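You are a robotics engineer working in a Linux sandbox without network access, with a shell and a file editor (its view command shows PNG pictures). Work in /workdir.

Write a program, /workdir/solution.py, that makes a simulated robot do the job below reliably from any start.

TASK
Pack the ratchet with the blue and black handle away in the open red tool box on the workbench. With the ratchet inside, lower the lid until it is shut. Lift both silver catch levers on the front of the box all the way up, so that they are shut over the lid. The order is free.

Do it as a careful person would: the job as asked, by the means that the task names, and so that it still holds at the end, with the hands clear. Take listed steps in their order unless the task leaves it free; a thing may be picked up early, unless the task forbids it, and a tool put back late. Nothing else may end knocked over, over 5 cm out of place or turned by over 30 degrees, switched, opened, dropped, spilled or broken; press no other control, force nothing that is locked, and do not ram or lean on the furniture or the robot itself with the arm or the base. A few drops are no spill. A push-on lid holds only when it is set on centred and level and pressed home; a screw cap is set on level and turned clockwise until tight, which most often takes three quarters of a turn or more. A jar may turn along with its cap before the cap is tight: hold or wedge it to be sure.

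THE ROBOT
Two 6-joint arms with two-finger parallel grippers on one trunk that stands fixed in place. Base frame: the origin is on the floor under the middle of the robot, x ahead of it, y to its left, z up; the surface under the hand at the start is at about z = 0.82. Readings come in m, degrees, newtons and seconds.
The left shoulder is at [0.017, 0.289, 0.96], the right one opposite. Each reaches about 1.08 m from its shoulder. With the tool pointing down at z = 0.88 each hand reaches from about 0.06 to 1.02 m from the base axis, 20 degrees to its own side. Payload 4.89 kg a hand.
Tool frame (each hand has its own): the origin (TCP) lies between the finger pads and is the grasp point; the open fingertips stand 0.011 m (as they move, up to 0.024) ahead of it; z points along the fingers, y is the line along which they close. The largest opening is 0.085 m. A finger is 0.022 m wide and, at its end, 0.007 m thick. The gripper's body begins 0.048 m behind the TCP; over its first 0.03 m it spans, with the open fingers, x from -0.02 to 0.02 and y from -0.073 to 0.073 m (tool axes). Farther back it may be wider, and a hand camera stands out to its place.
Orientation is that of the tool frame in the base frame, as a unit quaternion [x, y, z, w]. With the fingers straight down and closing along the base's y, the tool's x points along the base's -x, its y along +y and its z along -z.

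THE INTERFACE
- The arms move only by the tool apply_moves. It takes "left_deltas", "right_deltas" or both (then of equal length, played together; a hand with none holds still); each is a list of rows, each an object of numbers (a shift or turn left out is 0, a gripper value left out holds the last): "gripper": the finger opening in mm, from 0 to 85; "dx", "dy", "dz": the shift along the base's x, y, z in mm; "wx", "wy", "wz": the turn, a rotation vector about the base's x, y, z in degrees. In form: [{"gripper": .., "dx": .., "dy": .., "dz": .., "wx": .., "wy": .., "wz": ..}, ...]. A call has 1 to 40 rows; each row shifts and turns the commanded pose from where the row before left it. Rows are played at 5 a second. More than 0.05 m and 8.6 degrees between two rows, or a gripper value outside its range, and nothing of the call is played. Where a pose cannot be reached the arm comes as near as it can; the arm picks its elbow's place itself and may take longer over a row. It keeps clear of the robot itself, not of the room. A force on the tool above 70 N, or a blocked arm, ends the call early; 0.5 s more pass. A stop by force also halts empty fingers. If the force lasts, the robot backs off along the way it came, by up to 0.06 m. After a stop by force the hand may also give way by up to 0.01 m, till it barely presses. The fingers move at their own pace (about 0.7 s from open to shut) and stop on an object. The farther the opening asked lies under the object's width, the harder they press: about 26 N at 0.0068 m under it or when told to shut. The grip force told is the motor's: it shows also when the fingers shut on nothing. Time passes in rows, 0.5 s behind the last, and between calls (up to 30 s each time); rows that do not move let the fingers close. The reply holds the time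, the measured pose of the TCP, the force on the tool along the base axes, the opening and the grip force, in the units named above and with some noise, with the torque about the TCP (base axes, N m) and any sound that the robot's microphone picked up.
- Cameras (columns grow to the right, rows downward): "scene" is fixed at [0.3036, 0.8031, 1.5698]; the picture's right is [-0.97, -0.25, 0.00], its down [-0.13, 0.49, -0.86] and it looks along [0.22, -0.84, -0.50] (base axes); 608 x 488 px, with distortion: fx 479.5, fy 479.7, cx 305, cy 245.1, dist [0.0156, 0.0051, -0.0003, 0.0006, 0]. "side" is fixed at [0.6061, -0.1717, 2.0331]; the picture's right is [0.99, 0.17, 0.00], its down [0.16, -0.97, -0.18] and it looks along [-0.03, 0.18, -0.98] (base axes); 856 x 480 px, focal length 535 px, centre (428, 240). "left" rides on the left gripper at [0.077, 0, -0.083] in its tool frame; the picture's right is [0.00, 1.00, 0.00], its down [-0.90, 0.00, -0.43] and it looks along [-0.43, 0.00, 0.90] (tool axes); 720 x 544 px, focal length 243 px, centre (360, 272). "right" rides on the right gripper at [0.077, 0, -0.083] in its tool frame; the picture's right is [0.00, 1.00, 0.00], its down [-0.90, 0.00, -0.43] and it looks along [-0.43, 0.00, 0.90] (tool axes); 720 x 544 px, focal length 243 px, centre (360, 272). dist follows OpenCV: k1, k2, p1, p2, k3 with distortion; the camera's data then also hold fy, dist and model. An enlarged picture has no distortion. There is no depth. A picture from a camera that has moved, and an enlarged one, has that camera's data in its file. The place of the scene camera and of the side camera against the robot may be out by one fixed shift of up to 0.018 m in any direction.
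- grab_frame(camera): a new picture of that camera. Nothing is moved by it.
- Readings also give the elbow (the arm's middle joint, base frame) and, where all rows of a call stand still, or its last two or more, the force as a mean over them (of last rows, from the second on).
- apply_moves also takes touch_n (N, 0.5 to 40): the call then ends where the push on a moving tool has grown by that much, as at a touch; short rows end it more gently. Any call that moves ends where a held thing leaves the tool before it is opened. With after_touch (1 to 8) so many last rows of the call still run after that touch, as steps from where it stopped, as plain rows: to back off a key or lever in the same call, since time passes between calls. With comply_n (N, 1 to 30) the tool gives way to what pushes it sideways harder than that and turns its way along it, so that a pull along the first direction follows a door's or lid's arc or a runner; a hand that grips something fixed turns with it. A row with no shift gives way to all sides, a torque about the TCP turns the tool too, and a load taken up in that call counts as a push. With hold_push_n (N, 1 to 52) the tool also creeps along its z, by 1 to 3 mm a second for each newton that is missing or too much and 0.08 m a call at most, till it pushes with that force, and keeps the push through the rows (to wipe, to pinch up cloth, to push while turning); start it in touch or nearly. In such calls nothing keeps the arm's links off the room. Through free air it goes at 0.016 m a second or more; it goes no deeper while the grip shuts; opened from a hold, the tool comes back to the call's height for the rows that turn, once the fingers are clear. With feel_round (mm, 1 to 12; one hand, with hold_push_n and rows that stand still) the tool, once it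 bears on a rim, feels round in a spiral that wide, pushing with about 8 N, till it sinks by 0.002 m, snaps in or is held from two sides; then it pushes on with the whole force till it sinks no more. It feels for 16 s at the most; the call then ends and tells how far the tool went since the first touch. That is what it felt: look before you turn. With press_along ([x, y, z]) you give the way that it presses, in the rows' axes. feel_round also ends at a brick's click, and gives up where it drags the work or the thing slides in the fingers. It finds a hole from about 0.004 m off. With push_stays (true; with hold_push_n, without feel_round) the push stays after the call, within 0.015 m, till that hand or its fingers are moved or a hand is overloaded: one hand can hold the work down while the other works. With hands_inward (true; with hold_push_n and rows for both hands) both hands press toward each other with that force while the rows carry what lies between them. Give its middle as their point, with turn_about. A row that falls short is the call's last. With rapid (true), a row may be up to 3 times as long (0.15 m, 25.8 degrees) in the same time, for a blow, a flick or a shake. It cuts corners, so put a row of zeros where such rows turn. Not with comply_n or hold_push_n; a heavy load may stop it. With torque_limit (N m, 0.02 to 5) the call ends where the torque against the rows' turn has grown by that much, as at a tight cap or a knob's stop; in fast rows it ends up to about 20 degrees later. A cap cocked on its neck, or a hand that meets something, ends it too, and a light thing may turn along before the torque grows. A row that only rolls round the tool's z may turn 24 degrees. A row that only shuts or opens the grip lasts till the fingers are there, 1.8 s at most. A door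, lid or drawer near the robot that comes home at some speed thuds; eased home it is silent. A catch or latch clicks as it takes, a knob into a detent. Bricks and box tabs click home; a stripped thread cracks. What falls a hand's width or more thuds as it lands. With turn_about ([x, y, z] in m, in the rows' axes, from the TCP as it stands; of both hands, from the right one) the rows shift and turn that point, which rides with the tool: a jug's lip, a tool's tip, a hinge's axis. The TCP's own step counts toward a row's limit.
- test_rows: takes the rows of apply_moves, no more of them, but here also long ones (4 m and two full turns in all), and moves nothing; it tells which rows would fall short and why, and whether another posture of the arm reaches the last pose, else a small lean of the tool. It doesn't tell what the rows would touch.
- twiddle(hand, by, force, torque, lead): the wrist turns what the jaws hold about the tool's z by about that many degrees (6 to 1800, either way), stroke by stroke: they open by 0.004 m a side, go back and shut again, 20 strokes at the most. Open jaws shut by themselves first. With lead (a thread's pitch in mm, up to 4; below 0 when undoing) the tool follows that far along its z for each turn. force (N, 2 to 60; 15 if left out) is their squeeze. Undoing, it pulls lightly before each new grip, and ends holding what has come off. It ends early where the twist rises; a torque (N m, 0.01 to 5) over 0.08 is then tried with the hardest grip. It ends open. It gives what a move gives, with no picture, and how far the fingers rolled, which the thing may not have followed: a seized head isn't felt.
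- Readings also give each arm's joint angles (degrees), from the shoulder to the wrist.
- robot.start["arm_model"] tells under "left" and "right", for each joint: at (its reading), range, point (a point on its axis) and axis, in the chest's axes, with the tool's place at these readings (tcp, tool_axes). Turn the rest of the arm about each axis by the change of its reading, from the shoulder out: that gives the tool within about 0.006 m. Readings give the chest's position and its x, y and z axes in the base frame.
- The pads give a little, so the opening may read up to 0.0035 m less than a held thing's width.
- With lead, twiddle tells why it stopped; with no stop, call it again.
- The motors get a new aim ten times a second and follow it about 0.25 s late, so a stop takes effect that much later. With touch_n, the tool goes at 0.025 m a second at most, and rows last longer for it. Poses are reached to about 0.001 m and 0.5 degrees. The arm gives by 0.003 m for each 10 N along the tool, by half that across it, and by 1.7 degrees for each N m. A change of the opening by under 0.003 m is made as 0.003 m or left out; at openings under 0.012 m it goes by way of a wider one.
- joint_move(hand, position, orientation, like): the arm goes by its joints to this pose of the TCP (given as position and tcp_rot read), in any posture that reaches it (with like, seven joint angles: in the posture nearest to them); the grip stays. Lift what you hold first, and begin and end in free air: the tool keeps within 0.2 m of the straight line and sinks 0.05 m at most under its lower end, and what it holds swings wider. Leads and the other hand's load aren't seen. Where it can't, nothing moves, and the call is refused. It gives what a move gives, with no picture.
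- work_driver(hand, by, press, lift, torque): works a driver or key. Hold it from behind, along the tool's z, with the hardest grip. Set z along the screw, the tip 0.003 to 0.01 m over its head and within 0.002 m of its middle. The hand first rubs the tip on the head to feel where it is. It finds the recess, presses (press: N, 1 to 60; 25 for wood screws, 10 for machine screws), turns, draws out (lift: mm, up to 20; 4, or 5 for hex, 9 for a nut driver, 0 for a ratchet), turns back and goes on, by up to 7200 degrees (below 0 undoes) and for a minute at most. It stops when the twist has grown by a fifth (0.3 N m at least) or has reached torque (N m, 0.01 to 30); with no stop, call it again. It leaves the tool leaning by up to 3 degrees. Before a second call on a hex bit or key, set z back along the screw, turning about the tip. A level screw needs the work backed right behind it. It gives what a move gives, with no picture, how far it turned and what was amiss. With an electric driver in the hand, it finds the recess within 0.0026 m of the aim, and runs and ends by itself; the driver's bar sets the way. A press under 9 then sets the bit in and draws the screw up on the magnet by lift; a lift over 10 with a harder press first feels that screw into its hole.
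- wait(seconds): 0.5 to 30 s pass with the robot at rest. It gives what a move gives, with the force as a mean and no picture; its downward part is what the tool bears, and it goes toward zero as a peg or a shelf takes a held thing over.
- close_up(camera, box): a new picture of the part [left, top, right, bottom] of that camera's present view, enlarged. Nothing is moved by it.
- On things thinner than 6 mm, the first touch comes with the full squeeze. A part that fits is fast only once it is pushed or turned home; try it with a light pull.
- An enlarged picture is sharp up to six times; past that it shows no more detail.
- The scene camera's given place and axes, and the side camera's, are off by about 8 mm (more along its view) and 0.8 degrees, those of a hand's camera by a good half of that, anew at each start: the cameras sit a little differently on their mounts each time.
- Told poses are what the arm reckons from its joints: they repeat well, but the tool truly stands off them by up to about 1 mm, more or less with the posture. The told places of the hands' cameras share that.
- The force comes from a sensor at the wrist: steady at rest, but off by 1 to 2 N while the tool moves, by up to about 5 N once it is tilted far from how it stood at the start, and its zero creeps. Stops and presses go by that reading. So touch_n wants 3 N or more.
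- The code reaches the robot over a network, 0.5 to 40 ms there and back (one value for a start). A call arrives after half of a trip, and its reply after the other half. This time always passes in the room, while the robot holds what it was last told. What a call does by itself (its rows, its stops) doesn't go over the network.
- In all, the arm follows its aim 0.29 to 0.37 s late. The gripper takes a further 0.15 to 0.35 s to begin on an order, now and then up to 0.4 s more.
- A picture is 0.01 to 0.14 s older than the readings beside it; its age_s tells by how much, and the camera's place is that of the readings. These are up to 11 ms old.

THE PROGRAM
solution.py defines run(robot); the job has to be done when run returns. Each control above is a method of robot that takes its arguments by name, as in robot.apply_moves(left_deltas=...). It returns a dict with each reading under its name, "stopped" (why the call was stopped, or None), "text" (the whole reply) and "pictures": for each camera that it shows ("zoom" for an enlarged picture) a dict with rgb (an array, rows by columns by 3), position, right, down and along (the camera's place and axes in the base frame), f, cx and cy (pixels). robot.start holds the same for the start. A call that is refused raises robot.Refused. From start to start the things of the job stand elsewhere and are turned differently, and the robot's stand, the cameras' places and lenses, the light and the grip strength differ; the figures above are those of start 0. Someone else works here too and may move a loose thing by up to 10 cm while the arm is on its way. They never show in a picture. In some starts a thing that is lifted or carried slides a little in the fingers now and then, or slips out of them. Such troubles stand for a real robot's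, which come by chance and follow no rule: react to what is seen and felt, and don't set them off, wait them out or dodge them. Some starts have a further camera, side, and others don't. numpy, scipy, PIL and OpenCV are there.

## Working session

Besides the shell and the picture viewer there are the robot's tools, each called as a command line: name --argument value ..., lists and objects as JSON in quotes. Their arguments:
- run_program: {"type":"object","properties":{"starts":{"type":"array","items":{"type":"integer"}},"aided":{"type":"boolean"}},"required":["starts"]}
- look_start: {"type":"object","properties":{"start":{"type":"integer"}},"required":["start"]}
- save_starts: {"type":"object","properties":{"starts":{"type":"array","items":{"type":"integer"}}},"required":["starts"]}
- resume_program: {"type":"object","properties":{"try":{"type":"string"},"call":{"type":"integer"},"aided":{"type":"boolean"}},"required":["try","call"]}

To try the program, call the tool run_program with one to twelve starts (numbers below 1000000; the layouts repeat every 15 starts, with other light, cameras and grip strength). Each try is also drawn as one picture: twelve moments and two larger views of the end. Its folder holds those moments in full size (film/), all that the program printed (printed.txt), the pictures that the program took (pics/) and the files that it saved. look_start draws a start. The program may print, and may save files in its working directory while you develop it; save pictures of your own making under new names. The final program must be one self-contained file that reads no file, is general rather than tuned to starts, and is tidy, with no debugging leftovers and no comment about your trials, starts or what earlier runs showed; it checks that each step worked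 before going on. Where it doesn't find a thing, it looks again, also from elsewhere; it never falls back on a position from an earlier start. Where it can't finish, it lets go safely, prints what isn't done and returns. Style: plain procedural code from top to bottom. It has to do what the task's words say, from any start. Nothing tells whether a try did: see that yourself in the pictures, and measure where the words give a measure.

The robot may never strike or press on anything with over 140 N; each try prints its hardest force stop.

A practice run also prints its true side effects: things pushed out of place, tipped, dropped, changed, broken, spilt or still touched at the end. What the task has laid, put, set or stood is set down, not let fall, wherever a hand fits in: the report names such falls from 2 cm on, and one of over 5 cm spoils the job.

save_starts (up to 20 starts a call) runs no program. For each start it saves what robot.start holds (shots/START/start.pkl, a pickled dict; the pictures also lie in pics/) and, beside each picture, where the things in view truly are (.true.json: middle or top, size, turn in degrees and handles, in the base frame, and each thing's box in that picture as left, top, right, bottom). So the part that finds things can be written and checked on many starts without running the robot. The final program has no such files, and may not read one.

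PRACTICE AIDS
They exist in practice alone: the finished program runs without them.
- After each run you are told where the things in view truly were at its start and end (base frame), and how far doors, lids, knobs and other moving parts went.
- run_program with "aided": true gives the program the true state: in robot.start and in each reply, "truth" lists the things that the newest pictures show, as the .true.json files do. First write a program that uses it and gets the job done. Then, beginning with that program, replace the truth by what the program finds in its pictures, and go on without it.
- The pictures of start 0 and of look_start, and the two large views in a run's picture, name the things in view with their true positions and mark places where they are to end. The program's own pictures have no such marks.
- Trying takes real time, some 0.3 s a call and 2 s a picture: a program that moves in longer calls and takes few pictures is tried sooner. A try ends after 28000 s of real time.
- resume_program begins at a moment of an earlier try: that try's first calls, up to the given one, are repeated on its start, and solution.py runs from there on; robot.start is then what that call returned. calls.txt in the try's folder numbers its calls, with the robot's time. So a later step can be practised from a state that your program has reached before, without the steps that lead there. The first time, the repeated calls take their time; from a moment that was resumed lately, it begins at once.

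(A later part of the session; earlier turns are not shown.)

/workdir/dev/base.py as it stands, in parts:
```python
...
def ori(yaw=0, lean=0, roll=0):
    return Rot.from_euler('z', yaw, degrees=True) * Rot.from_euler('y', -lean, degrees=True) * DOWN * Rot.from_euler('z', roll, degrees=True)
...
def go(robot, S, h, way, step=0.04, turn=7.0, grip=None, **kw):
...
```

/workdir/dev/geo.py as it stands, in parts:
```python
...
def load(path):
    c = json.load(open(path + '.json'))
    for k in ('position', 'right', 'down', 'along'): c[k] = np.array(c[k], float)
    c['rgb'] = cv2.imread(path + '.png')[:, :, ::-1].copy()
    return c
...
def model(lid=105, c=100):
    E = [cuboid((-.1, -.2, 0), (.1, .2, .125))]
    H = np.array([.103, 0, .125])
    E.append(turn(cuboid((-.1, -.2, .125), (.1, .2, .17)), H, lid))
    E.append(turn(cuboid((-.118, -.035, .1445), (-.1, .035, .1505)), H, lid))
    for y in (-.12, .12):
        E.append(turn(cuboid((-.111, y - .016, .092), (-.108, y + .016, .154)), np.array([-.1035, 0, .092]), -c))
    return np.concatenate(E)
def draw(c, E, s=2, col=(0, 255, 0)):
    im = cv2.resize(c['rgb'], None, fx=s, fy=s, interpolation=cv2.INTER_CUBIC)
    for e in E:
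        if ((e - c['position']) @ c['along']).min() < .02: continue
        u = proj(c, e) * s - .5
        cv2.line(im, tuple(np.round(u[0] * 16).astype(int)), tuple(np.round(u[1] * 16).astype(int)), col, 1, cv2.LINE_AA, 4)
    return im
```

View /workdir/view/a.png

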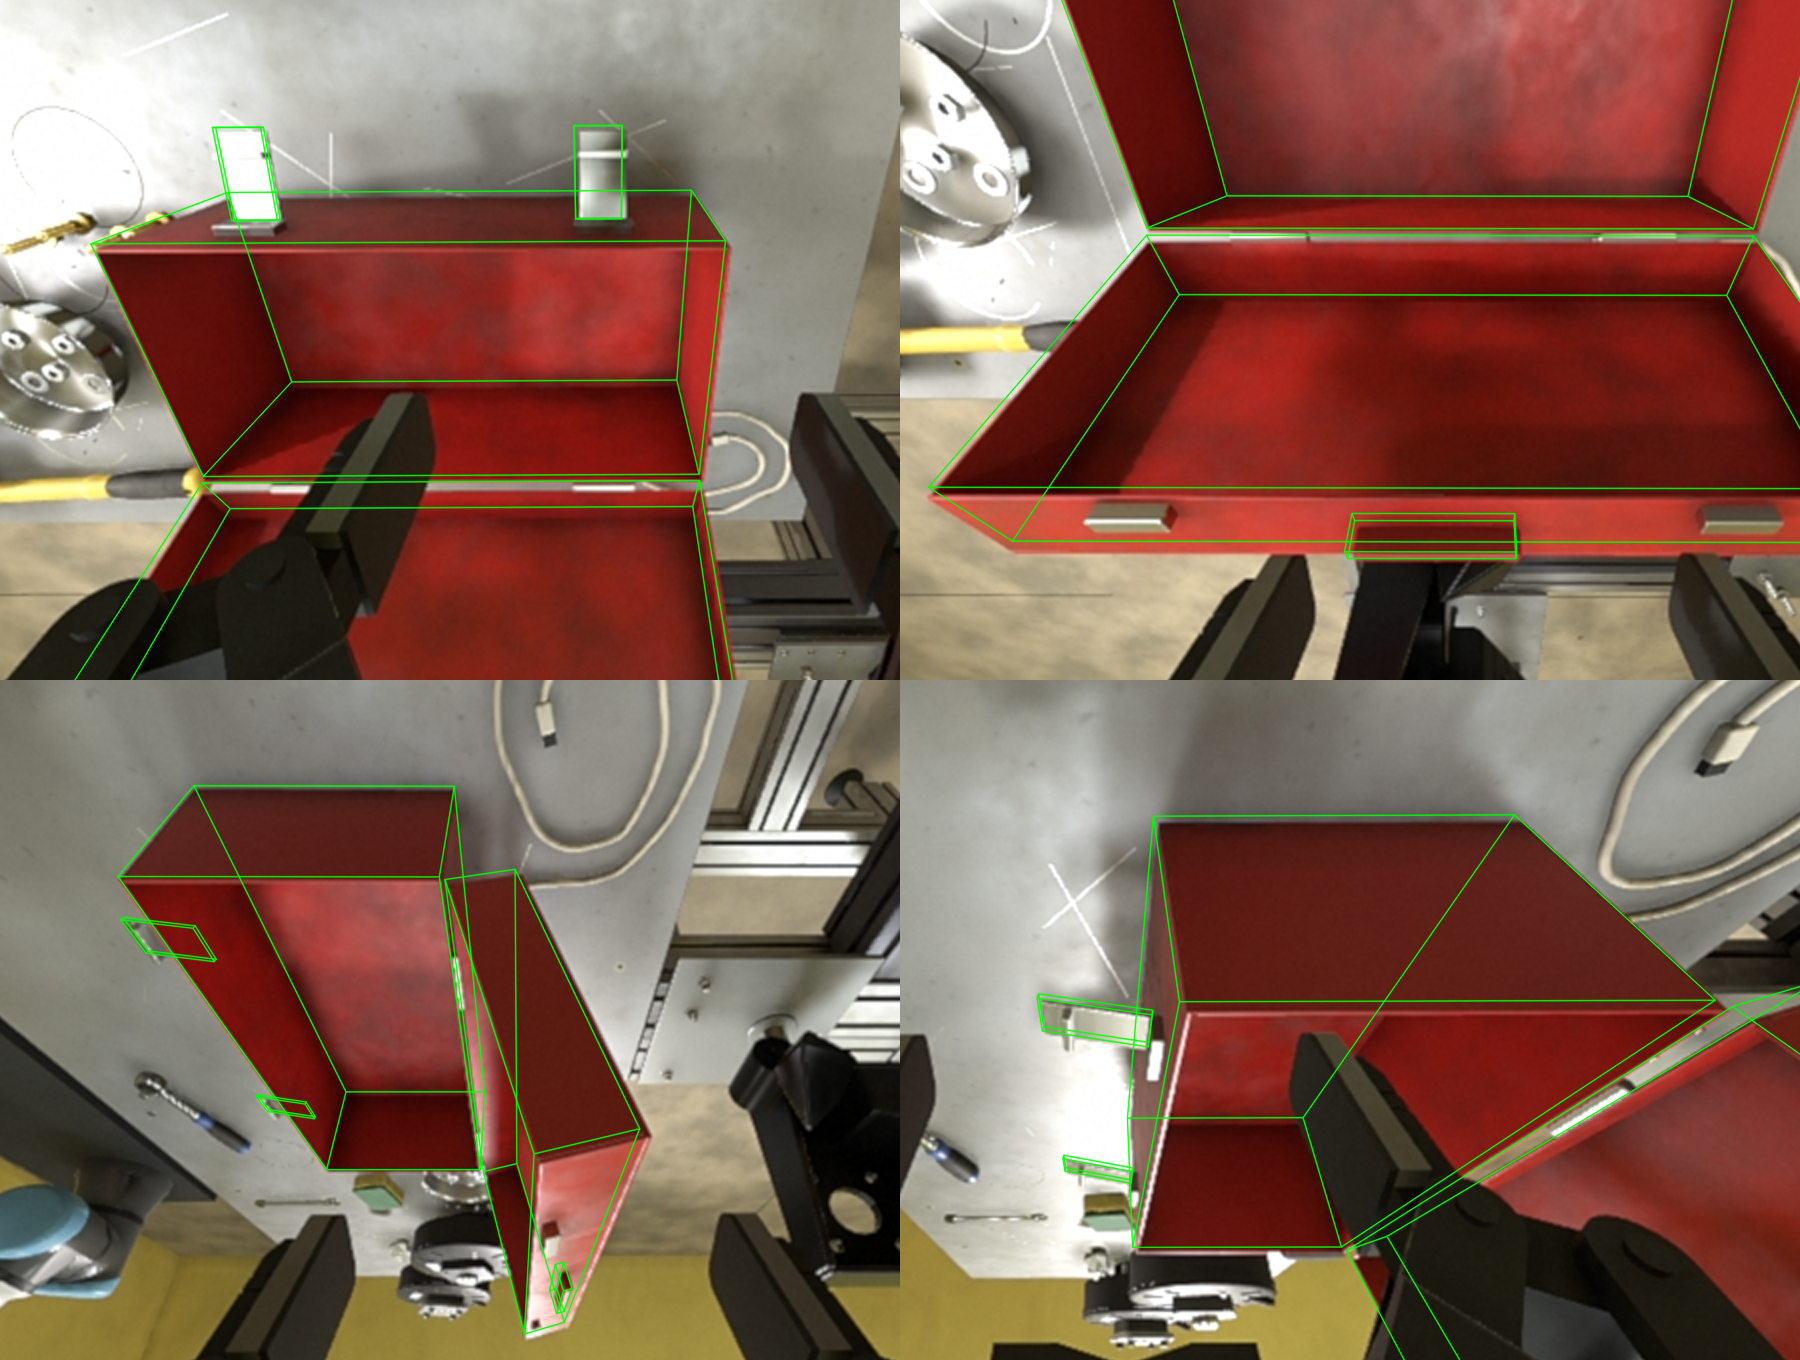

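```bash
cd /workdir; cat > dev/vis.py <<'EOF'
import numpy as np, cv2
from scipy.spatial.transform import Rotation as Rot
from scipy.optimize import least_squares, minimize
from scipy.ndimage import map_coordinates

BENCH_Z = 0.82
DIM = dict(hx=.1, hy=.2, h=.125, lid=.045)
HINGE = np.array([0.103, 0.0, 0.125])

def corrected(pic, mount):
    axes = np.array([pic['right'], pic['down'], pic['along']], float)
    out = dict(pic)
    out['position'] = np.asarray(pic['position'], float) + mount[:3] @ axes
    out['right'], out['down'], out['along'] = Rot.from_rotvec(mount[3:]).as_matrix() @ axes
    return out

def project(pic, points):
    d = np.asarray(points, float) - pic['position']
    depth = np.maximum(d @ pic['along'], 0.01)
    x, y = d @ pic['right'] / depth, d @ pic['down'] / depth
    if 'dist' in pic:
        k1, k2, p1, p2, k3 = pic['dist']
        r2 = np.minimum(x * x + y * y, 2.0)
        s = 1 + k1 * r2 + k2 * r2 ** 2 + k3 * r2 ** 3
        x, y = (x * s + 2 * p1 * x * y + p2 * (r2 + 2 * x * x), y * s + p1 * (r2 + 2 * y * y) + 2 * p2 * x * y)
    return np.stack([pic['cx'] + pic['f'] * x - 0.5, pic['cy'] + pic.get('fy', pic['f']) * y - 0.5], -1)

def sample(image, pixels, outside=0.0):
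    return map_coordinates(image, [pixels[..., 1], pixels[..., 0]], order=1, cval=outside)

def to_base(box, points):
    return Rot.from_euler('z', box[3]).apply(np.reshape(points, (-1, 3))).reshape(np.shape(points)) + box[:3]

def lid_points(points, angle):
    return Rot.from_euler('y', angle).apply(points - HINGE) + HINGE

def corners(lo, hi):
    return np.array([[x, y, z] for x in (lo[0], hi[0]) for y in (lo[1], hi[1]) for z in (lo[2], hi[2])], float)

def shell(box, D=DIM):
    body = corners((-D['hx'], -D['hy'], 0), (D['hx'], D['hy'], D['h']))
    lid = corners((-D['hx'], -D['hy'], D['h']), (D['hx'], D['hy'], D['h'] + D['lid']))
    return to_base(box, np.vstack([body, lid_points(lid, box[4])]))

def red_maps(pic):
    rgb = pic['rgb'].astype(np.float32)
    r, g, b = cv2.split(cv2.GaussianBlur(rgb, (0, 0), 0.7))
    chroma = r - np.maximum(g, b) 
    share = (r - g - np.abs(g - b)) / (r + 20)
    return r - g, share

def outline_points(pic, box, reach):
    C = shell(box)
    U = project(pic, C).astype(np.float32)
    front = (C - pic['position']) @ pic['along'] > 0.03
    if not front.all(): return None
    hulls = [cv2.convexHull(U[k:k + 8], returnPoints=False)[:, 0] + k for k in (0, 8)]
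    rows = []
    for hull, other in (hulls, hulls[::-1]):
        for i, j in zip(hull, np.roll(hull, 1)):
            length = np.linalg.norm(U[j] - U[i])
            if length < 10: continue
            n = np.array([U[j, 1] - U[i, 1], U[i, 0] - U[j, 0]]) / length
            if n @ (U[i] - U[hull].mean(0)) < 0: n = -n
            for s in np.linspace(0.05, 0.95, int(min(length / 5, 40))):
                u = project(pic, C[i] + s * (C[j] - C[i]))
                if cv2.pointPolygonTest(U[other], tuple(map(float, u + 2 * n)), True) < -4:
                    rows.append([i, j, s, *u, *n])
    rows = np.array(rows)
    u, n = rows[:, 3:5], rows[:, 5:7]
    steps = np.arange(-reach - 3, reach + 3.01, 0.5)
    line = u[:, None] + steps[None, :, None] * n[:, None]
    chroma, share = (sample(m, line, np.nan) for m in pic['red'])
    drop = chroma[:, 5:-7] - chroma[:, 7:-5]
    good = (share[:, :-12] > 0.25) & (share[:, 12:] < 0.15)
    if pic['camera'] in ('left', 'right'):
        bright = sample(pic['rgb'][..., 1].astype(np.float32), line)[:, 12:]
        good &= (line[:, 6:-6, 1] < 0.55 * pic['rgb'].shape[0]) | (bright > 85)
    drop = np.nan_to_num(drop)
    k = np.argmax(np.where(good, drop, 0)[:, 1:-1], 1) + 1
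    idx = np.arange(len(k))
    a, b, c = drop[idx, k - 1], drop[idx, k], drop[idx, k + 1]
    keep = good[idx, k] & (b > 6) & (b >= a) & (b >= c)
    offset = steps[k + 6] + 0.25 * (a - c) / np.minimum(a - 2 * b + c, -1e-3)
    rows[:, 3:5] += offset[:, None] * n
    return rows[keep]

def fit_box(pics, box, free_dims=False, verbose=False, zsig=0.003):
    names = sorted({p['camera'] for p in pics})
    for p in pics:
        if 'red' not in p: p['red'] = red_maps(p)
    sig = np.concatenate([[0.003] * 3 + [0.005] * 3 if n in ('left', 'right') else [0.012] * 3 + [0.01] * 3 for n in names])
    x = np.concatenate([box, [0.0], np.zeros(6 * len(names)), np.zeros(4)])
    def dims(x):
        return {k: v + d for (k, v), d in zip(DIM.items(), x[-4:])}
    def cam(p, x):
        k = 6 + 6 * names.index(p['camera'])
        return corrected(p, x[k:k + 6])
    for reach in (14, 8, 4, 3):
        found = [(p, outline_points(cam(p, x), x[:5], reach)) for p in pics]
        found = [(p, r) for p, r in found if r is not None and len(r)]
        def misses(x):
            C = shell(x[:5], dims(x))
            out = []
            for p, r in found:
                a, b = C[r[:, 0].astype(int)], C[r[:, 1].astype(int)]
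                u = project(cam(p, x), a + r[:, 2:3] * (b - a))
                out.append(((u - r[:, 3:5]) * r[:, 5:7]).sum(1) + x[5])
            return np.concatenate(out)
        scale = reach / 5
        def residual(x):
            m = misses(x)
            m = np.sign(m) * scale * np.sqrt(np.log1p((m / scale) ** 2))
            return np.concatenate([m / 1.0, x[6:-4] / sig, [(x[2] - BENCH_Z) / zsig, x[5] / 0.3], x[-4:] / (0.01 if free_dims else 1e-5)])
        x = least_squares(residual, x, x_scale='jac', max_nfev=15).x
        m = misses(x)
        if verbose: print(reach, len(m), 'rms', np.sqrt(np.mean(m ** 2)).round(2), 'med', np.median(abs(m)).round(2), x[:3].round(4), np.degrees(x[3:5]).round(2), x[5].round(2), (x[-4:] * 1000).round(1))
    return x[:5], {n: x[6 + 6 * k:12 + 6 * k] for k, n in enumerate(names)}, found
EOF
python3 - <<'EOF'
import sys; sys.path.insert(0,'dev')
from geo import *
from vis import *
import time
pics=[]
for n in ['000_left','000_right','006_left','009_left','012_left','015_left','019_left','021_left','024_right']:
    c=load('runs/002_start0/pics/'+n); c['camera']=n[4:]; pics.append(c)
for n in ['002_zoom','004_zoom']:
    c=load('runs/002_start0/pics/'+n); c['camera']='scene'; pics.append(c)
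t=time.time()
b,m,f=fit_box(pics,np.array([.68,.08,.82,0,np.radians(105)]),True,True); print(time.time()-t)
b,m,f=fit_box(pics,np.array([.68,.08,.82,0,np.radians(105)]),False,True)
print({k:(v[:3].round(4),np.degrees(v[3:]).round(2)) for k,v in m.items()})
E = to_base(b, model())
ims=[]
c=corrected(load('runs/002_start0/pics/004_zoom'),m['scene']); ims.append(draw(c,E)[100:780,100:1000])
c=corrected(load('runs/002_start0/pics/003_zoom'),m['scene']); ims.append(draw(c,E)[150:830,100:1000])
c=corrected(load('runs/002_start0/pics/021_left'),m['left']); ims.append(draw(c,E,6)[1750:2430,1800:2700])
c=corrected(load('runs/002_start0/pics/015_left'),m['left']); ims.append(draw(c,E,6)[1700:2380,1850:2750])
cv2.imwrite('view/a.png',np.vstack([np.hstack(ims[:2]),np.hstack(ims[2:])])[:,:,::-1])
EOF
```

```text
14 1176 rms 1.71 med 0.27 [0.6797 0.0809 0.8209] [ -0.15 104.94] -0.35 [-0.2 -0.  -0.2  2.8]
8 1256 rms 0.81 med 0.24 [0.6797 0.0808 0.8208] [ -0.14 104.95] -0.36 [-0.2  0.  -0.2  2.8]
4 1232 rms 0.45 med 0.22 [0.6796 0.0808 0.8207] [ -0.14 104.97] -0.35 [-0.1  0.1 -0.2  2.9]
3 1229 rms 0.43 med 0.22 [0.6796 0.0808 0.8207] [ -0.14 104.96] -0.33 [-0.1  0.1 -0.1  2.9]
2.3914434909820557
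14 1176 rms 1.76 med 0.35 [0.6803 0.0802 0.8202] [ -0.16 104.98] -0.18 [-0. -0. -0.  0.]
8 1255 rms 0.91 med 0.33 [0.6802 0.0802 0.8202] [ -0.16 104.94] -0.26 [-0. -0. -0.  0.]
4 1234 rms 0.6 med 0.32 [0.6802 0.0803 0.8204] [ -0.16 104.91] -0.25 [-0. -0. -0.  0.]
3 1231 rms 0.61 med 0.31 [0.6801 0.0804 0.8204] [ -0.15 104.86] -0.24 [-0.  0. -0.  0.]
{'left': (array([-0.0023, -0.0036,  0.0024]), array([-0.16,  0.03, -0.11])), 'right': (array([-0.0001,  0.0021,  0.005 ]), array([ 0.4 ,  0.01, -0.05])), 'scene': (array([ 0.009 ,  0.0048, -0.0005]), array([ 0.19,  1.22, -0.49]))}
```

View /workdir/view/a.png

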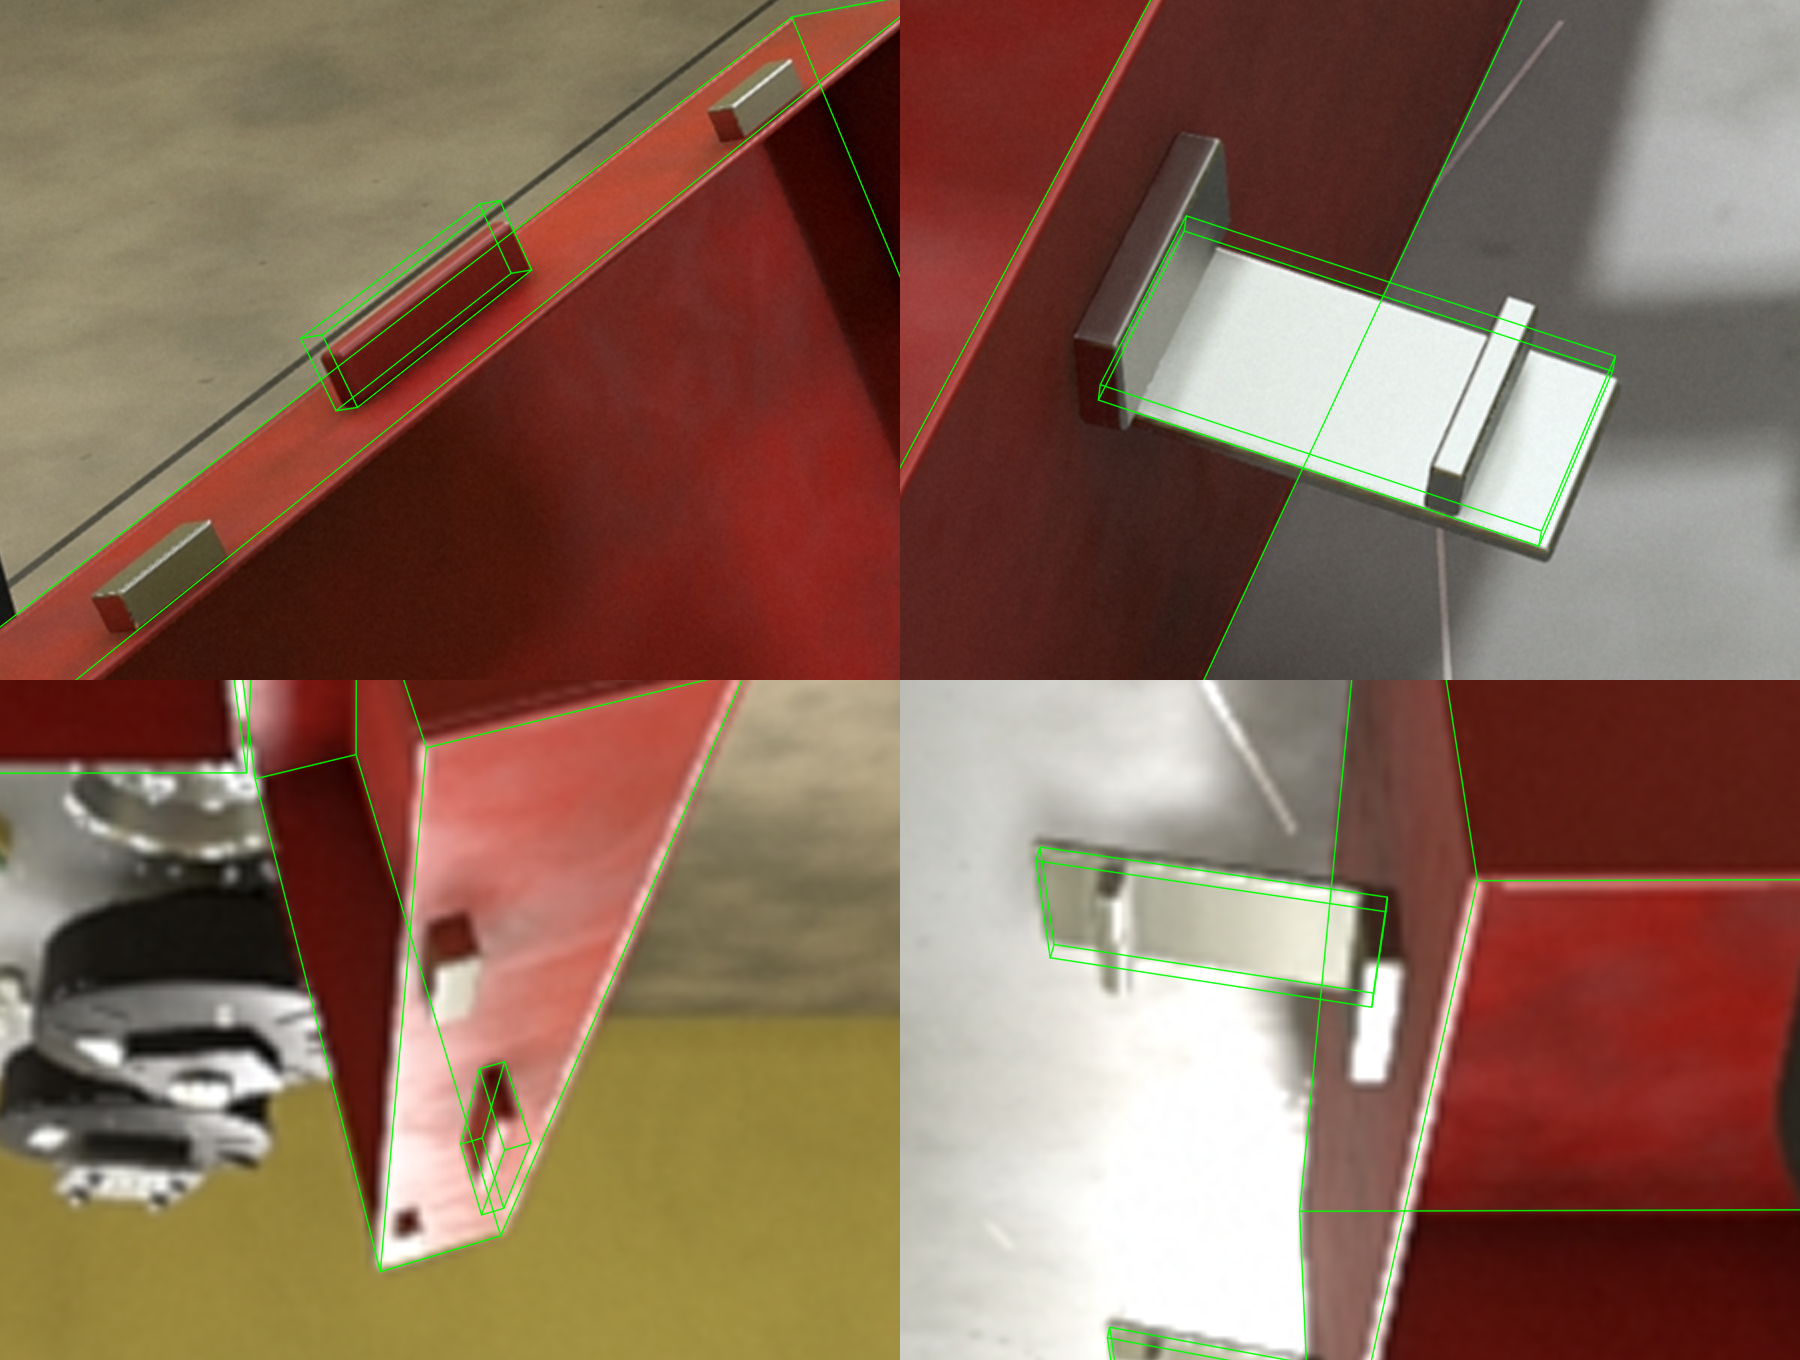

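```bash
cd /workdir; sed -i 's/lid=.045/lid=.048/' dev/vis.py; python3 - <<'EOF'
import re
s=open('dev/geo.py').read()
s=s.replace("(.1, .2, .17))","(.1, .2, .173))").replace("(-.118, -.035, .1445), (-.1, .035, .1505)","(-.114, -.035, .144), (-.1, .035, .150)").replace("(-.111, y - .016, .092), (-.108, y + .016, .154)","(-.1145, y - .016, .092), (-.1115, y + .016, .154)")
open('dev/geo.py','w').write(s)
EOF
python3 - <<'EOF'
import sys; sys.path.insert(0,'dev')
from geo import *
from vis import *
import time
pics=[]
for n in ['000_left','000_right','006_left','009_left','012_left','015_left','019_left','021_left','024_right','000_scene','000_side']:
    c=load('runs/002_start0/pics/'+n); c['camera']=n[4:]; pics.append(c)
for n in ['002_zoom','004_zoom']:
    c=load('runs/002_start0/pics/'+n); c['camera']='scene'; pics.append(c)
b,m,f=fit_box(pics,np.array([.68,.08,.82,0,np.radians(105)]),False,True)
print([(p['camera'],len(r)) for p,r in f])
print({k:(v[:3].round(4),np.degrees(v[3:]).round(2)) for k,v in m.items()})
E = to_base(b, model())
ims=[]
c=corrected(load('runs/002_start0/pics/004_zoom'),m['scene']); ims.append(draw(c,E)[100:780,100:1000])
c=corrected(load('runs/002_start0/pics/003_zoom'),m['scene']); ims.append(draw(c,E)[150:830,100:1000])
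c=corrected(load('runs/002_start0/pics/019_left'),m['left']); ims.append(draw(c,E,6)[1550:2230,1600:2500])
c=corrected(load('runs/002_start0/pics/010_zoom'),m['left']); ims.append(draw(c,E,2)[400:1080,200:1100])
cv2.imwrite('view/a.png',np.vstack([np.hstack(ims[:2]),np.hstack(ims[2:])])[:,:,::-1])
EOF
```

```text
14 1455 rms 1.77 med 0.24 [0.6796 0.0809 0.8207] [ -0.15 104.83] -0.43 [-0.  0. -0. -0.]
8 1536 rms 0.79 med 0.22 [0.6796 0.0809 0.8206] [ -0.15 104.85] -0.41 [-0.  0. -0. -0.]
4 1516 rms 0.48 med 0.21 [0.6795 0.0809 0.8206] [ -0.15 104.9 ] -0.38 [-0.  0. -0. -0.]
3 1507 rms 0.43 med 0.2 [0.6794 0.0808 0.8206] [ -0.16 104.92] -0.35 [-0.  0. -0. -0.]
[('left', 78), ('right', 78), ('left', 124), ('left', 96), ('left', 131), ('left', 93), ('left', 154), ('left', 143), ('right', 27), ('scene', 137), ('side', 141), ('scene', 227), ('scene', 78)]
{'left': (array([-0.0013, -0.0035,  0.0023]), array([-0.22,  0.11, -0.11])), 'right': (array([0.0003, 0.0018, 0.005 ]), array([ 0.41,  0.01, -0.02])), 'scene': (array([ 0.0024,  0.0026, -0.0036]), array([ 0.26,  0.86, -0.35])), 'side': (array([-0.0086, -0.0074, -0.0117]), array([-0.55, -0.21, -0.02]))}
```

View /workdir/view/a.png

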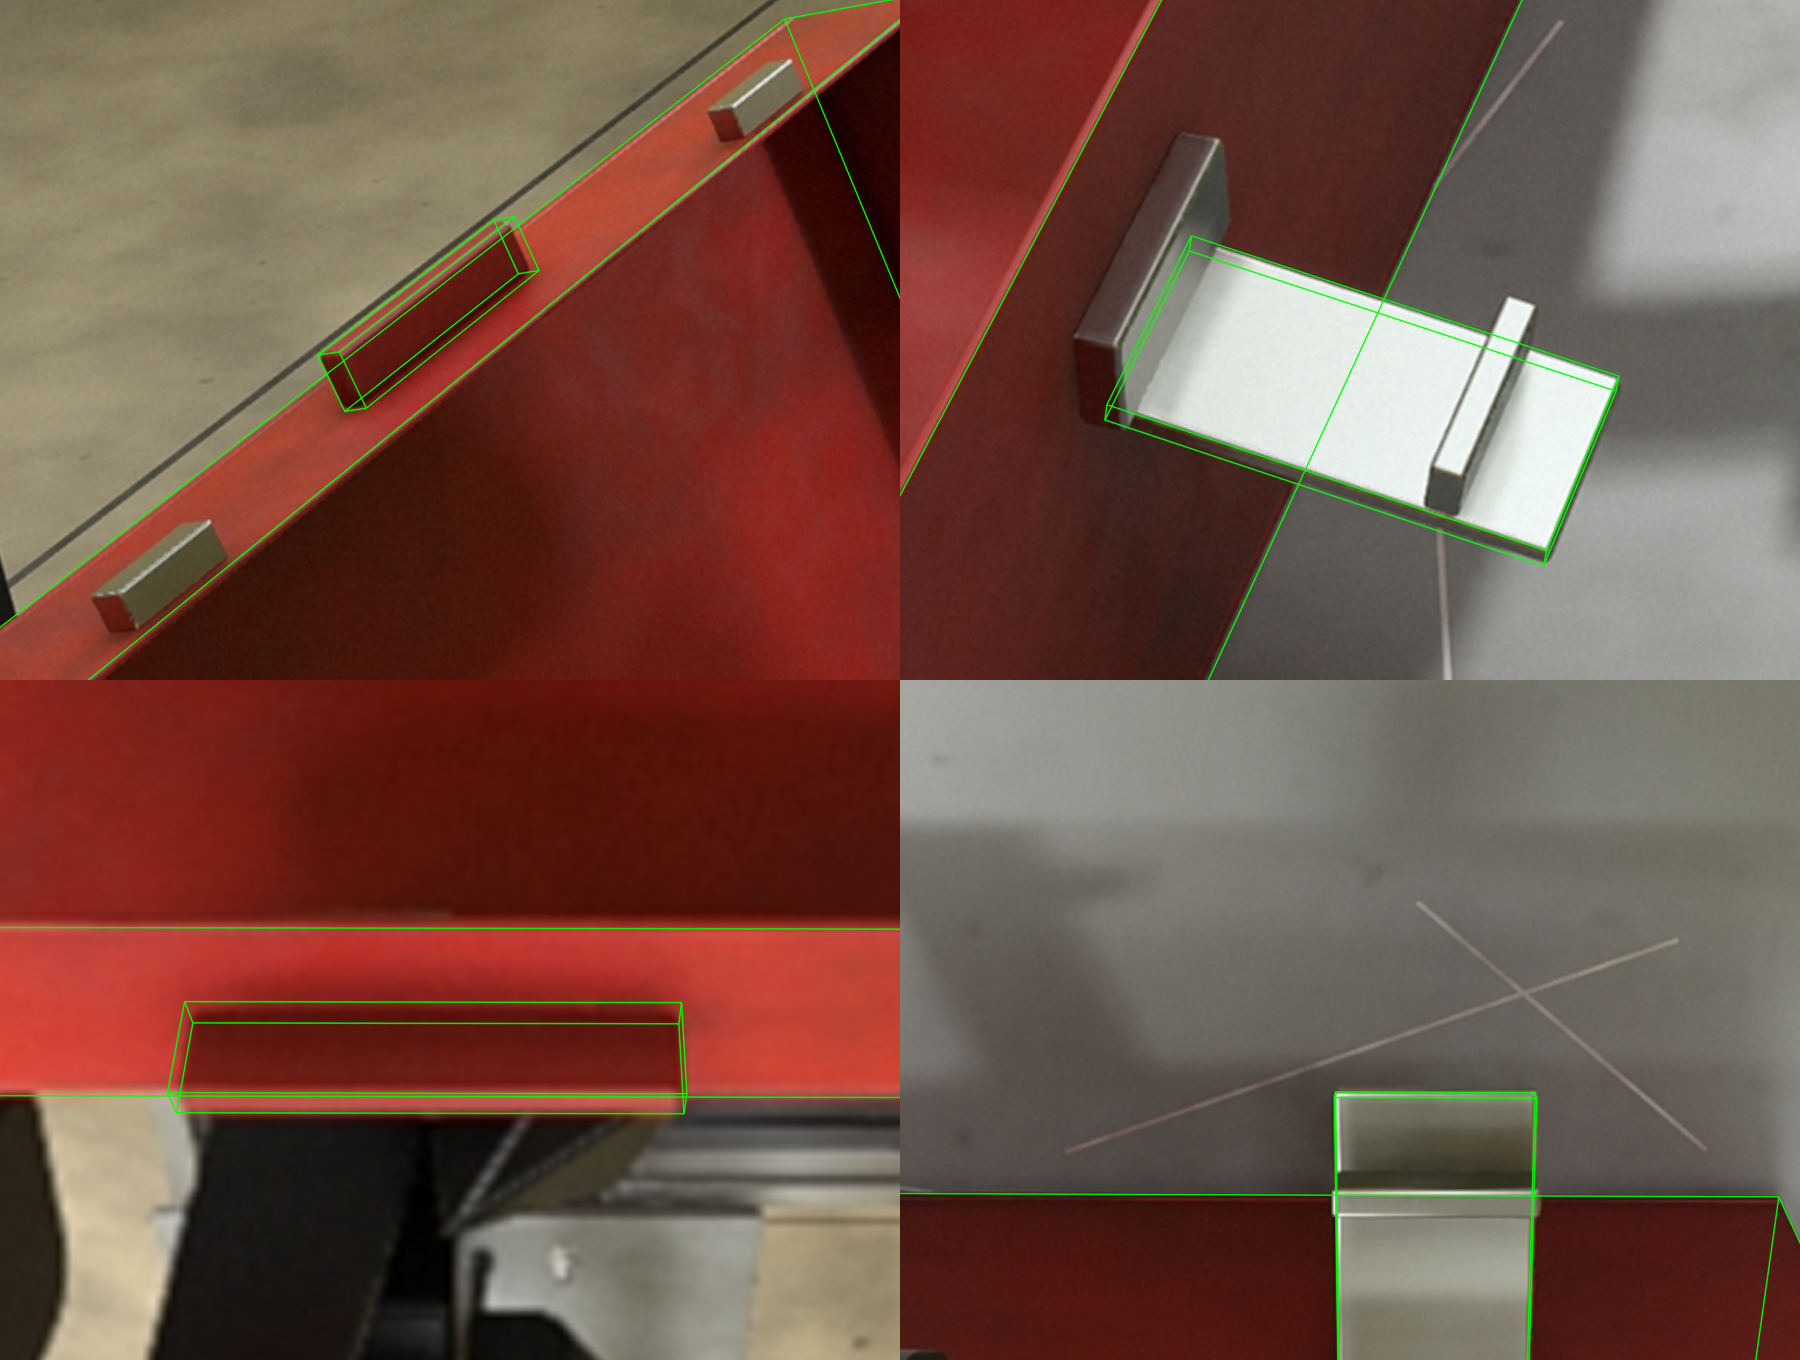

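```bash
cd /workdir; cat dev/base.py > solution.py; cat >> solution.py <<'EOF'
def truth(r):
    return {t['name']: t for t in r['truth']} if isinstance(r['truth'], list) else {t['name']: t for t in r['truth']['things']}
def tip(w):
    return min(0.024, 0.011 + np.sqrt(0.0571**2 - (w/2 - 0.005)**2) - 0.043)
def run(robot):
    S = dict(r=robot.start)
    T = truth(robot.start)
    c = np.array(T['tool box']['top']); c[2] = 0.82
    a = np.array(T['left tool box catch']['pivot']) - T['right tool box catch']['pivot']
    yaw = np.degrees(np.arctan2(-a[0], a[1]))
    B = Rot.from_euler('z', yaw, degrees=True)
    def lidpt(th, u, v):
        t = np.radians(th)
        return c + B.apply([0.103 - u*np.cos(t) + v*np.sin(t), 0, 0.125 + u*np.sin(t) + v*np.cos(t)])
    def tool(P): return ori(yaw, 90 - P, -90)
    def hook(th, P, w, gap=0, back=0):
        R = tool(P); z = R.apply([0,0,1]); p = np.radians(P)
        n = B.apply([np.sin(p), 0, np.cos(p)])
        e = min(0.010/np.cos(np.radians(th-P)), 0.016)
        return lidpt(th, 0.217, 0.025) + z*(e - tip(w) - back) - n*(w/2 - gap), R
    def grip(th, P):
        R = tool(P); z = R.apply([0,0,1])
        return lidpt(th, 0.217, 0.022) + z*(0.011 - 0.024), R
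    def show(pic=False):
        r = robot.grab_frame(camera='side')
        if pic: robot.grab_frame(camera='left')
        t = truth(r)
        print('   ', [(k[:9], v['now']) for k, v in t.items() if 'now' in v], [l for l in S['r']['text'].split('\n') if not l.startswith(('left', 'right', 'chest', 't:'))])
    go(robot, S, 'right', [((0.33, -0.40, 1.25), ori())])
    go(robot, S, 'left', [hook(105, 55, .045, .005, .08)], grip=45)
    go(robot, S, 'left', [hook(105, 55, .045, .005)], step=0.015); show(True)
    go(robot, S, 'left', [hook(105, 55, .045, 0)] + [hook(105 - 3*k, 55 + 2.4*k, .045) for k in range(1, 4)]); show()
    go(robot, S, 'left', [hook(105 - 3*k, 55 + 2.4*k, .045) for k in range(4, 10)]); show(True)
    S['r'] = robot.apply_moves(left_deltas=[dict(gripper=0)]*2); print(S['r']['text']); show(True)
    for th in (60, 45, 30, 15):
        go(robot, S, 'left', [grip(t, t) for t in (th+10, th+5, th)] + [grip(th, th)]*3); show()
    S['r'] = robot.apply_moves(left_deltas=[dict(gripper=16)]*3); print(S['r']['text']); show(True)
    go(robot, S, 'left', [grip(t, 15) for t in np.arange(14, -2.1, -1)]); show(True)
    p, R = grip(-2, 15)
    go(robot, S, 'left', [(p - 0.06*R.apply([0,0,1]), R)]); show(True)
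    def lever(side, ang, r=0.048, off=0.011, P=35):
        R = ori(yaw, 90 - P, 0); t = np.radians(ang)
        q = c + B.apply([-0.1035 - r*np.sin(t) - off*np.cos(t), side*0.12, 0.092 + r*np.cos(t) - off*np.sin(t)])
        return q - R.apply([-0.011, 0, 0.024]), R
    p, R = lever(1, 118)
    go(robot, S, 'left', [(p + B.apply([-0.06, 0, 0.16]), R), (p - 0.06*R.apply([0,0,1]), R)], grip=0); show(True)
    go(robot, S, 'left', [(p, R)], step=0.01, touch_n=6); show(True)
    for a in (90, 60, 30, 15, 5, 0, -3):
        go(robot, S, 'left', [lever(1, a)]*4, step=0.006); show()
    p, R = lever(1, 0)
    go(robot, S, 'left', [(p - 0.08*R.apply([0,0,1]), R)]); show(True)
EOF
```

```text
(no output)
```

run_program --starts '[0]' --aided true

```text
start 0: the program ran to its end; ended at 48 s after 53 calls; force stops 0; side effects: none; picture: runs/003_start0/film.png
truly, at the start (base frame, m): ratchet middle [0.35, -0.161, 0.836], turned 106.0 degrees; tool box top [0.68, 0.08, 0.822], turned 90.0 degrees; tool box lid middle [0.851, 0.08, 1.037], turned to 105.0 degrees (shut 0.0, open 105.0); left tool box catch middle [0.553, 0.2, 0.902], turned to 100.0 degrees (shut 0.0, open 100.0); right tool box catch middle [0.553, -0.04, 0.902], turned to 100.0 degrees (shut 0.0, open 100.0)
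truly, at the end (base frame, m): ratchet middle [0.35, -0.161, 0.836], turned 106.0 degrees; tool box lid middle [0.682, 0.08, 0.987], turned to -0.0 degrees (shut 0.0, open 105.0); left tool box catch middle [0.558, 0.201, 0.902], turned to 100.0 degrees (shut 0.0, open 100.0); right tool box catch middle [0.556, -0.039, 0.902], turned to 100.0 degrees (shut 0.0, open 100.0); red tool box middle [0.684, 0.08, 0.885], turned 89.0 degrees; white cable's plug middle [0.822, 0.202, 0.824], turned -175.0 degrees; white cable's coupler middle [0.847, 0.322, 0.824], turned -74.0 degrees; yellow flange bolt middle [0.6, -0.18, 0.84], turned -90.0 degrees; 13 mm spanner middle [0.37, -0.5, 0.824], turned 0.0 degrees
truly, parts that move: tool box lid turns from 0 (shut) to 105 (open) degrees: 105 at the start, -0 to 105 on the way, -0 at the end; left tool box catch turns from 0 (shut) to 100 (open) degrees: 100 at the start, 100 to 100 on the way, 100 at the end; right tool box catch turns from 0 (shut) to 100 (open) degrees: 100 at the start, 100 to 100 on the way, 100 at the end
ol', 100.0), ('right too', 100.0)] []
left at [0.4644 0.1999 0.918 ] err [-0.3 -1.  -0.9] 0.36 F [-1.5, -0.5, -0.4] J [20.5, 19.3, 0.0, 150.5, 223.3, 106.7, 11.8] open 0.0 t 31.8
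    [('tool box ', -0.0), ('left tool', 100.0), ('right too', 100.0)] []
stopped stopped in row 5 (left hand): the force on the tool changed by as much as was asked; the commanded pose now lies on the row's line, as far along as the tool got
left at [0.4917 0.2    0.8997] err [-22.1  -0.7  15.2] 0.27 F [-1.2, -0.3, -0.5] J [18.6, 24.4, 0.0, 147.4, 225.1, 105.0, 10.8] open 0.0 t 34.0
    [('tool box ', -0.0), ('left tool', 100.0), ('right too', 100.0)] ["stopped in row 5 (left hand): the force on the tool changed by as much as was asked; the commanded pose now lies on the row's line, as far along as the tool got"]
left at [0.5006 0.2012 0.9072] err [-2.4  0.5  1.4] 0.3 F [-8.0, 0.5, 0.8] J [17.7, 23.4, 0.0, 146.4, 223.7, 104.2, 10.4] open 0.0 t 35.9
    [('tool box ', -0.0), ('left tool', 100.0), ('right too', 100.0)] []
left at [0.5062 0.2006 0.9303] err [ 2.2 -0.1 -0.9] 0.23 F [-1.0, -0.3, -0.7] J [17.7, 18.2, 0.0, 145.4, 217.4, 104.4, 10.0] open 0.0 t 38.2
    [('tool box ', -0.0), ('left tool', 100.0), ('right too', 100.0)] []
left at [0.5177 0.2004 0.9524] err [ 0.2 -0.3 -0.4] 0.5 F [-1.0, -0.8, -0.5] J [16.7, 13.6, 0.0, 143.5, 210.7, 103.1, 9.4] open 0.0 t 40.4
    [('tool box ', -0.0), ('left tool', 100.0), ('right too', 100.0)] []
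left at [0.5277 0.2007 0.9605] err [-0.3  0.1  0.2] 0.37 F [-1.5, -0.7, -0.8] J [16.3, 13.3, 0.0, 142.1, 209.6, 103.1, 9.6] open 0.0 t 42.2
    [('tool box ', -0.0), ('left tool', 100.0), ('right too', 100.0)] []
left at [0.5358 0.2003 0.9634] err [-0.1 -0.3 -0.2] 0.29 F [-1.4, -0.5, -0.4] J [16.2, 13.3, 0.0, 140.8, 208.2, 103.3, 9.2] open 0.0 t 43.9
    [('tool box ', -0.0), ('left tool', 100.0), ('right too', 100.0)] []
left at [0.54   0.2012 0.9646] err [-0.   0.6 -0.2] 0.26 F [-1.5, -0.9, -0.7] J [15.7, 13.0, 0.0, 140.3, 206.9, 102.7, 9.1] open 0.0 t 45.4
    [('tool box ', -0.0), ('left tool', 100.0), ('right too', 100.0)] []
left at [0.5431 0.2006 0.9656] err [0.5 0.  0.3] 0.46 F [-1.5, -0.7, -0.8] J [15.5, 13.2, 0.0, 139.9, 206.9, 102.3, 9.3] open 0.0 t 46.8
    [('tool box ', -0.0), ('left tool', 100.0), ('right too', 100.0)] []
left at [0.4739 0.2008 1.0106] err [-0.6 -0.1 -0. ] 0.55 F [-0.8, -0.6, -0.9] J [19.4, -1.9, 0.0, 146.0, 197.9, 105.4, 10.8] open 0.0 t 48.0
    [('tool box ', -0.0), ('left tool', 100.0), ('right too', 100.0)] []
```

```bash
cd /workdir; grep -v -E '^(right_|chest|left_(tcp|elbow|joint|position|torque)|left joints)' runs/003_start0/printed.txt | cut -c1-220 | head -48
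```

```text
right at [ 0.3295 -0.4     1.2503] err [-0.5  0.   0.3] 0.36 F [0.3, 0.4, -0.2] J [-25.8, -31.1, 0.0, 95.6, 64.5, 89.7, -25.8] open 0.0851 t 2.5
left at [0.799  0.0804 1.2095] err [-0.2  0.9  0.3] 0.23 F [-0.9, -0.2, 0.0] J [18.2, 28.4, 0.0, 58.8, 120.6, 100.2, 105.1] open 0.0451 t 5.9
left at [0.8458 0.0786 1.1438] err [ 0.7 -0.7  0.1] 0.15 F [-1.0, -0.3, -0.4] J [17.2, 35.1, 0.0, 58.0, 126.9, 99.6, 104.2] open 0.0451 t 7.8
    [('tool box ', 105.0), ('left tool', 100.0), ('right too', 100.0)] []
left at [0.8057 0.0801 1.1566] err [-0.1  0.6 -0.2] 0.6 F [2.3, -0.4, 0.5] J [17.5, 31.7, 0.0, 58.0, 116.9, 98.2, 105.2] open 0.0461 t 9.2
    [('tool box ', 95.9), ('left tool', 100.0), ('right too', 100.0)] []
left at [0.7375 0.0791 1.169 ] err [-0.1 -0.7 -0.3] 0.59 F [0.5, 0.4, 0.5] J [17.7, 29.6, 0.0, 52.6, 94.9, 93.5, 107.1] open 0.0456 t 11.1
    [('tool box ', 77.8), ('left tool', 100.0), ('right too', 100.0)] []
t: 12.7
left_force: [0.8, 0.3, 2.9]
left_mean force: [0.75, 0.37, 1.75]
left_opening: 0.0064
left_gripper_force: 25.6
    [('tool box ', 72.6), ('left tool', 100.0), ('right too', 100.0)] []
left at [0.6866 0.0791 1.1532] err [-0.5 -0.9 -2. ] 0.43 F [0.2, -2.9, -0.4] J [21.1, 16.1, 0.0, 81.6, 125.9, 99.8, 108.3] open 0.0061 t 14.6
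    [('tool box ', 59.3), ('left tool', 100.0), ('right too', 100.0)] []
left at [0.6362 0.08   1.1219] err [ 0.3 -0.2 -1.3] 0.3 F [1.2, -3.6, -0.3] J [25.3, 10.2, 0.0, 102.5, 154.6, 107.4, 108.3] open 0.0061 t 16.4
    [('tool box ', 44.6), ('left tool', 100.0), ('right too', 100.0)] []
left at [0.5947 0.0813 1.0804] err [-0.1  0.9  1.3] 0.61 F [-1.6, -2.7, -0.4] J [29.5, 13.0, 0.0, 117.3, 186.2, 115.0, 105.8] open 0.0061 t 18.3
    [('tool box ', 30.3), ('left tool', 100.0), ('right too', 100.0)] []
left at [0.5645 0.0815 1.0269] err [-2.   1.   1.1] 0.47 F [-7.8, 1.2, -0.5] J [33.4, 27.4, 0.0, 124.1, 224.1, 122.3, 99.4] open 0.0061 t 20.1
    [('tool box ', 15.0), ('left tool', 100.0), ('right too', 100.0)] []
t: 22.4
left_force: [-3.1, -1.4, -3.8]
left_mean force: [-3.11, -1.54, -3.89]
left_opening: 0.0168
left_gripper_force: 2.3
    [('tool box ', 13.2), ('left tool', 100.0), ('right too', 100.0)] []
left at [0.5542 0.0795 0.9683] err [ 1.4 -1.   5.5] 1.18 F [-6.6, -2.0, 9.1] J [34.2, 36.4, 0.0, 125.2, 235.0, 122.6, 99.5] open 0.0176 t 26.5
    [('tool box ', -0.0), ('left tool', 100.0), ('right too', 100.0)] ['heard: thud']
left at [0.4964 0.0813 0.9741] err [ 1.5  0.5 -4.2] 0.71 F [-0.8, -0.9, -1.3] J [39.1, 31.8, 0.0, 131.4, 233.3, 127.2, 102.2] open 0.016 t 27.5
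    [('tool box ', -0.0), ('left tool', 100.0), ('right too', 100.0)] []
left at [0.4644 0.1999 0.918 ] err [-0.3 -1.  -0.9] 0.36 F [-1.5, -0.5, -0.4] J [20.5, 19.3, 0.0, 150.5, 223.3, 106.7, 11.8] open 0.0 t 31.8
    [('tool box ', -0.0), ('left tool', 100.0), ('right too', 100.0)] []
stopped stopped in row 5 (left hand): the force on the tool changed by as much as was asked; the commanded pose now lies on the row's line, as far along as the tool got
left at [0.4917 0.2    0.8997] err [-22.1  -0.7  15.2] 0.27 F [-1.2, -0.3, -0.5] J [18.6, 24.4, 0.0, 147.4, 225.1, 105.0, 10.8] open 0.0 t 34.0
    [('tool box ', -0.0), ('left tool', 100.0), ('right too', 100.0)] ["stopped in row 5 (left hand): the force on the tool changed by as much as was asked; the commanded pose now lies on the row's line, as far along as 
left at [0.5006 0.2012 0.9072] err [-2.4  0.5  1.4] 0.3 F [-8.0, 0.5, 0.8] J [17.7, 23.4, 0.0, 146.4, 223.7, 104.2, 10.4] open 0.0 t 35.9
    [('tool box ', -0.0), ('left tool', 100.0), ('right too', 100.0)] []
left at [0.5062 0.2006 0.9303] err [ 2.2 -0.1 -0.9] 0.23 F [-1.0, -0.3, -0.7] J [17.7, 18.2, 0.0, 145.4, 217.4, 104.4, 10.0] open 0.0 t 38.2
    [('tool box ', -0.0), ('left tool', 100.0), ('right too', 100.0)] []
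left at [0.5177 0.2004 0.9524] err [ 0.2 -0.3 -0.4] 0.5 F [-1.0, -0.8, -0.5] J [16.7, 13.6, 0.0, 143.5, 210.7, 103.1, 9.4] open 0.0 t 40.4
    [('tool box ', -0.0), ('left tool', 100.0), ('right too', 100.0)] []
left at [0.5277 0.2007 0.9605] err [-0.3  0.1  0.2] 0.37 F [-1.5, -0.7, -0.8] J [16.3, 13.3, 0.0, 142.1, 209.6, 103.1, 9.6] open 0.0 t 42.2
    [('tool box ', -0.0), ('left tool', 100.0), ('right too', 100.0)] []
left at [0.5358 0.2003 0.9634] err [-0.1 -0.3 -0.2] 0.29 F [-1.4, -0.5, -0.4] J [16.2, 13.3, 0.0, 140.8, 208.2, 103.3, 9.2] open 0.0 t 43.9
    [('tool box ', -0.0), ('left tool', 100.0), ('right too', 100.0)] []
left at [0.54   0.2012 0.9646] err [-0.   0.6 -0.2] 0.26 F [-1.5, -0.9, -0.7] J [15.7, 13.0, 0.0, 140.3, 206.9, 102.7, 9.1] open 0.0 t 45.4
```

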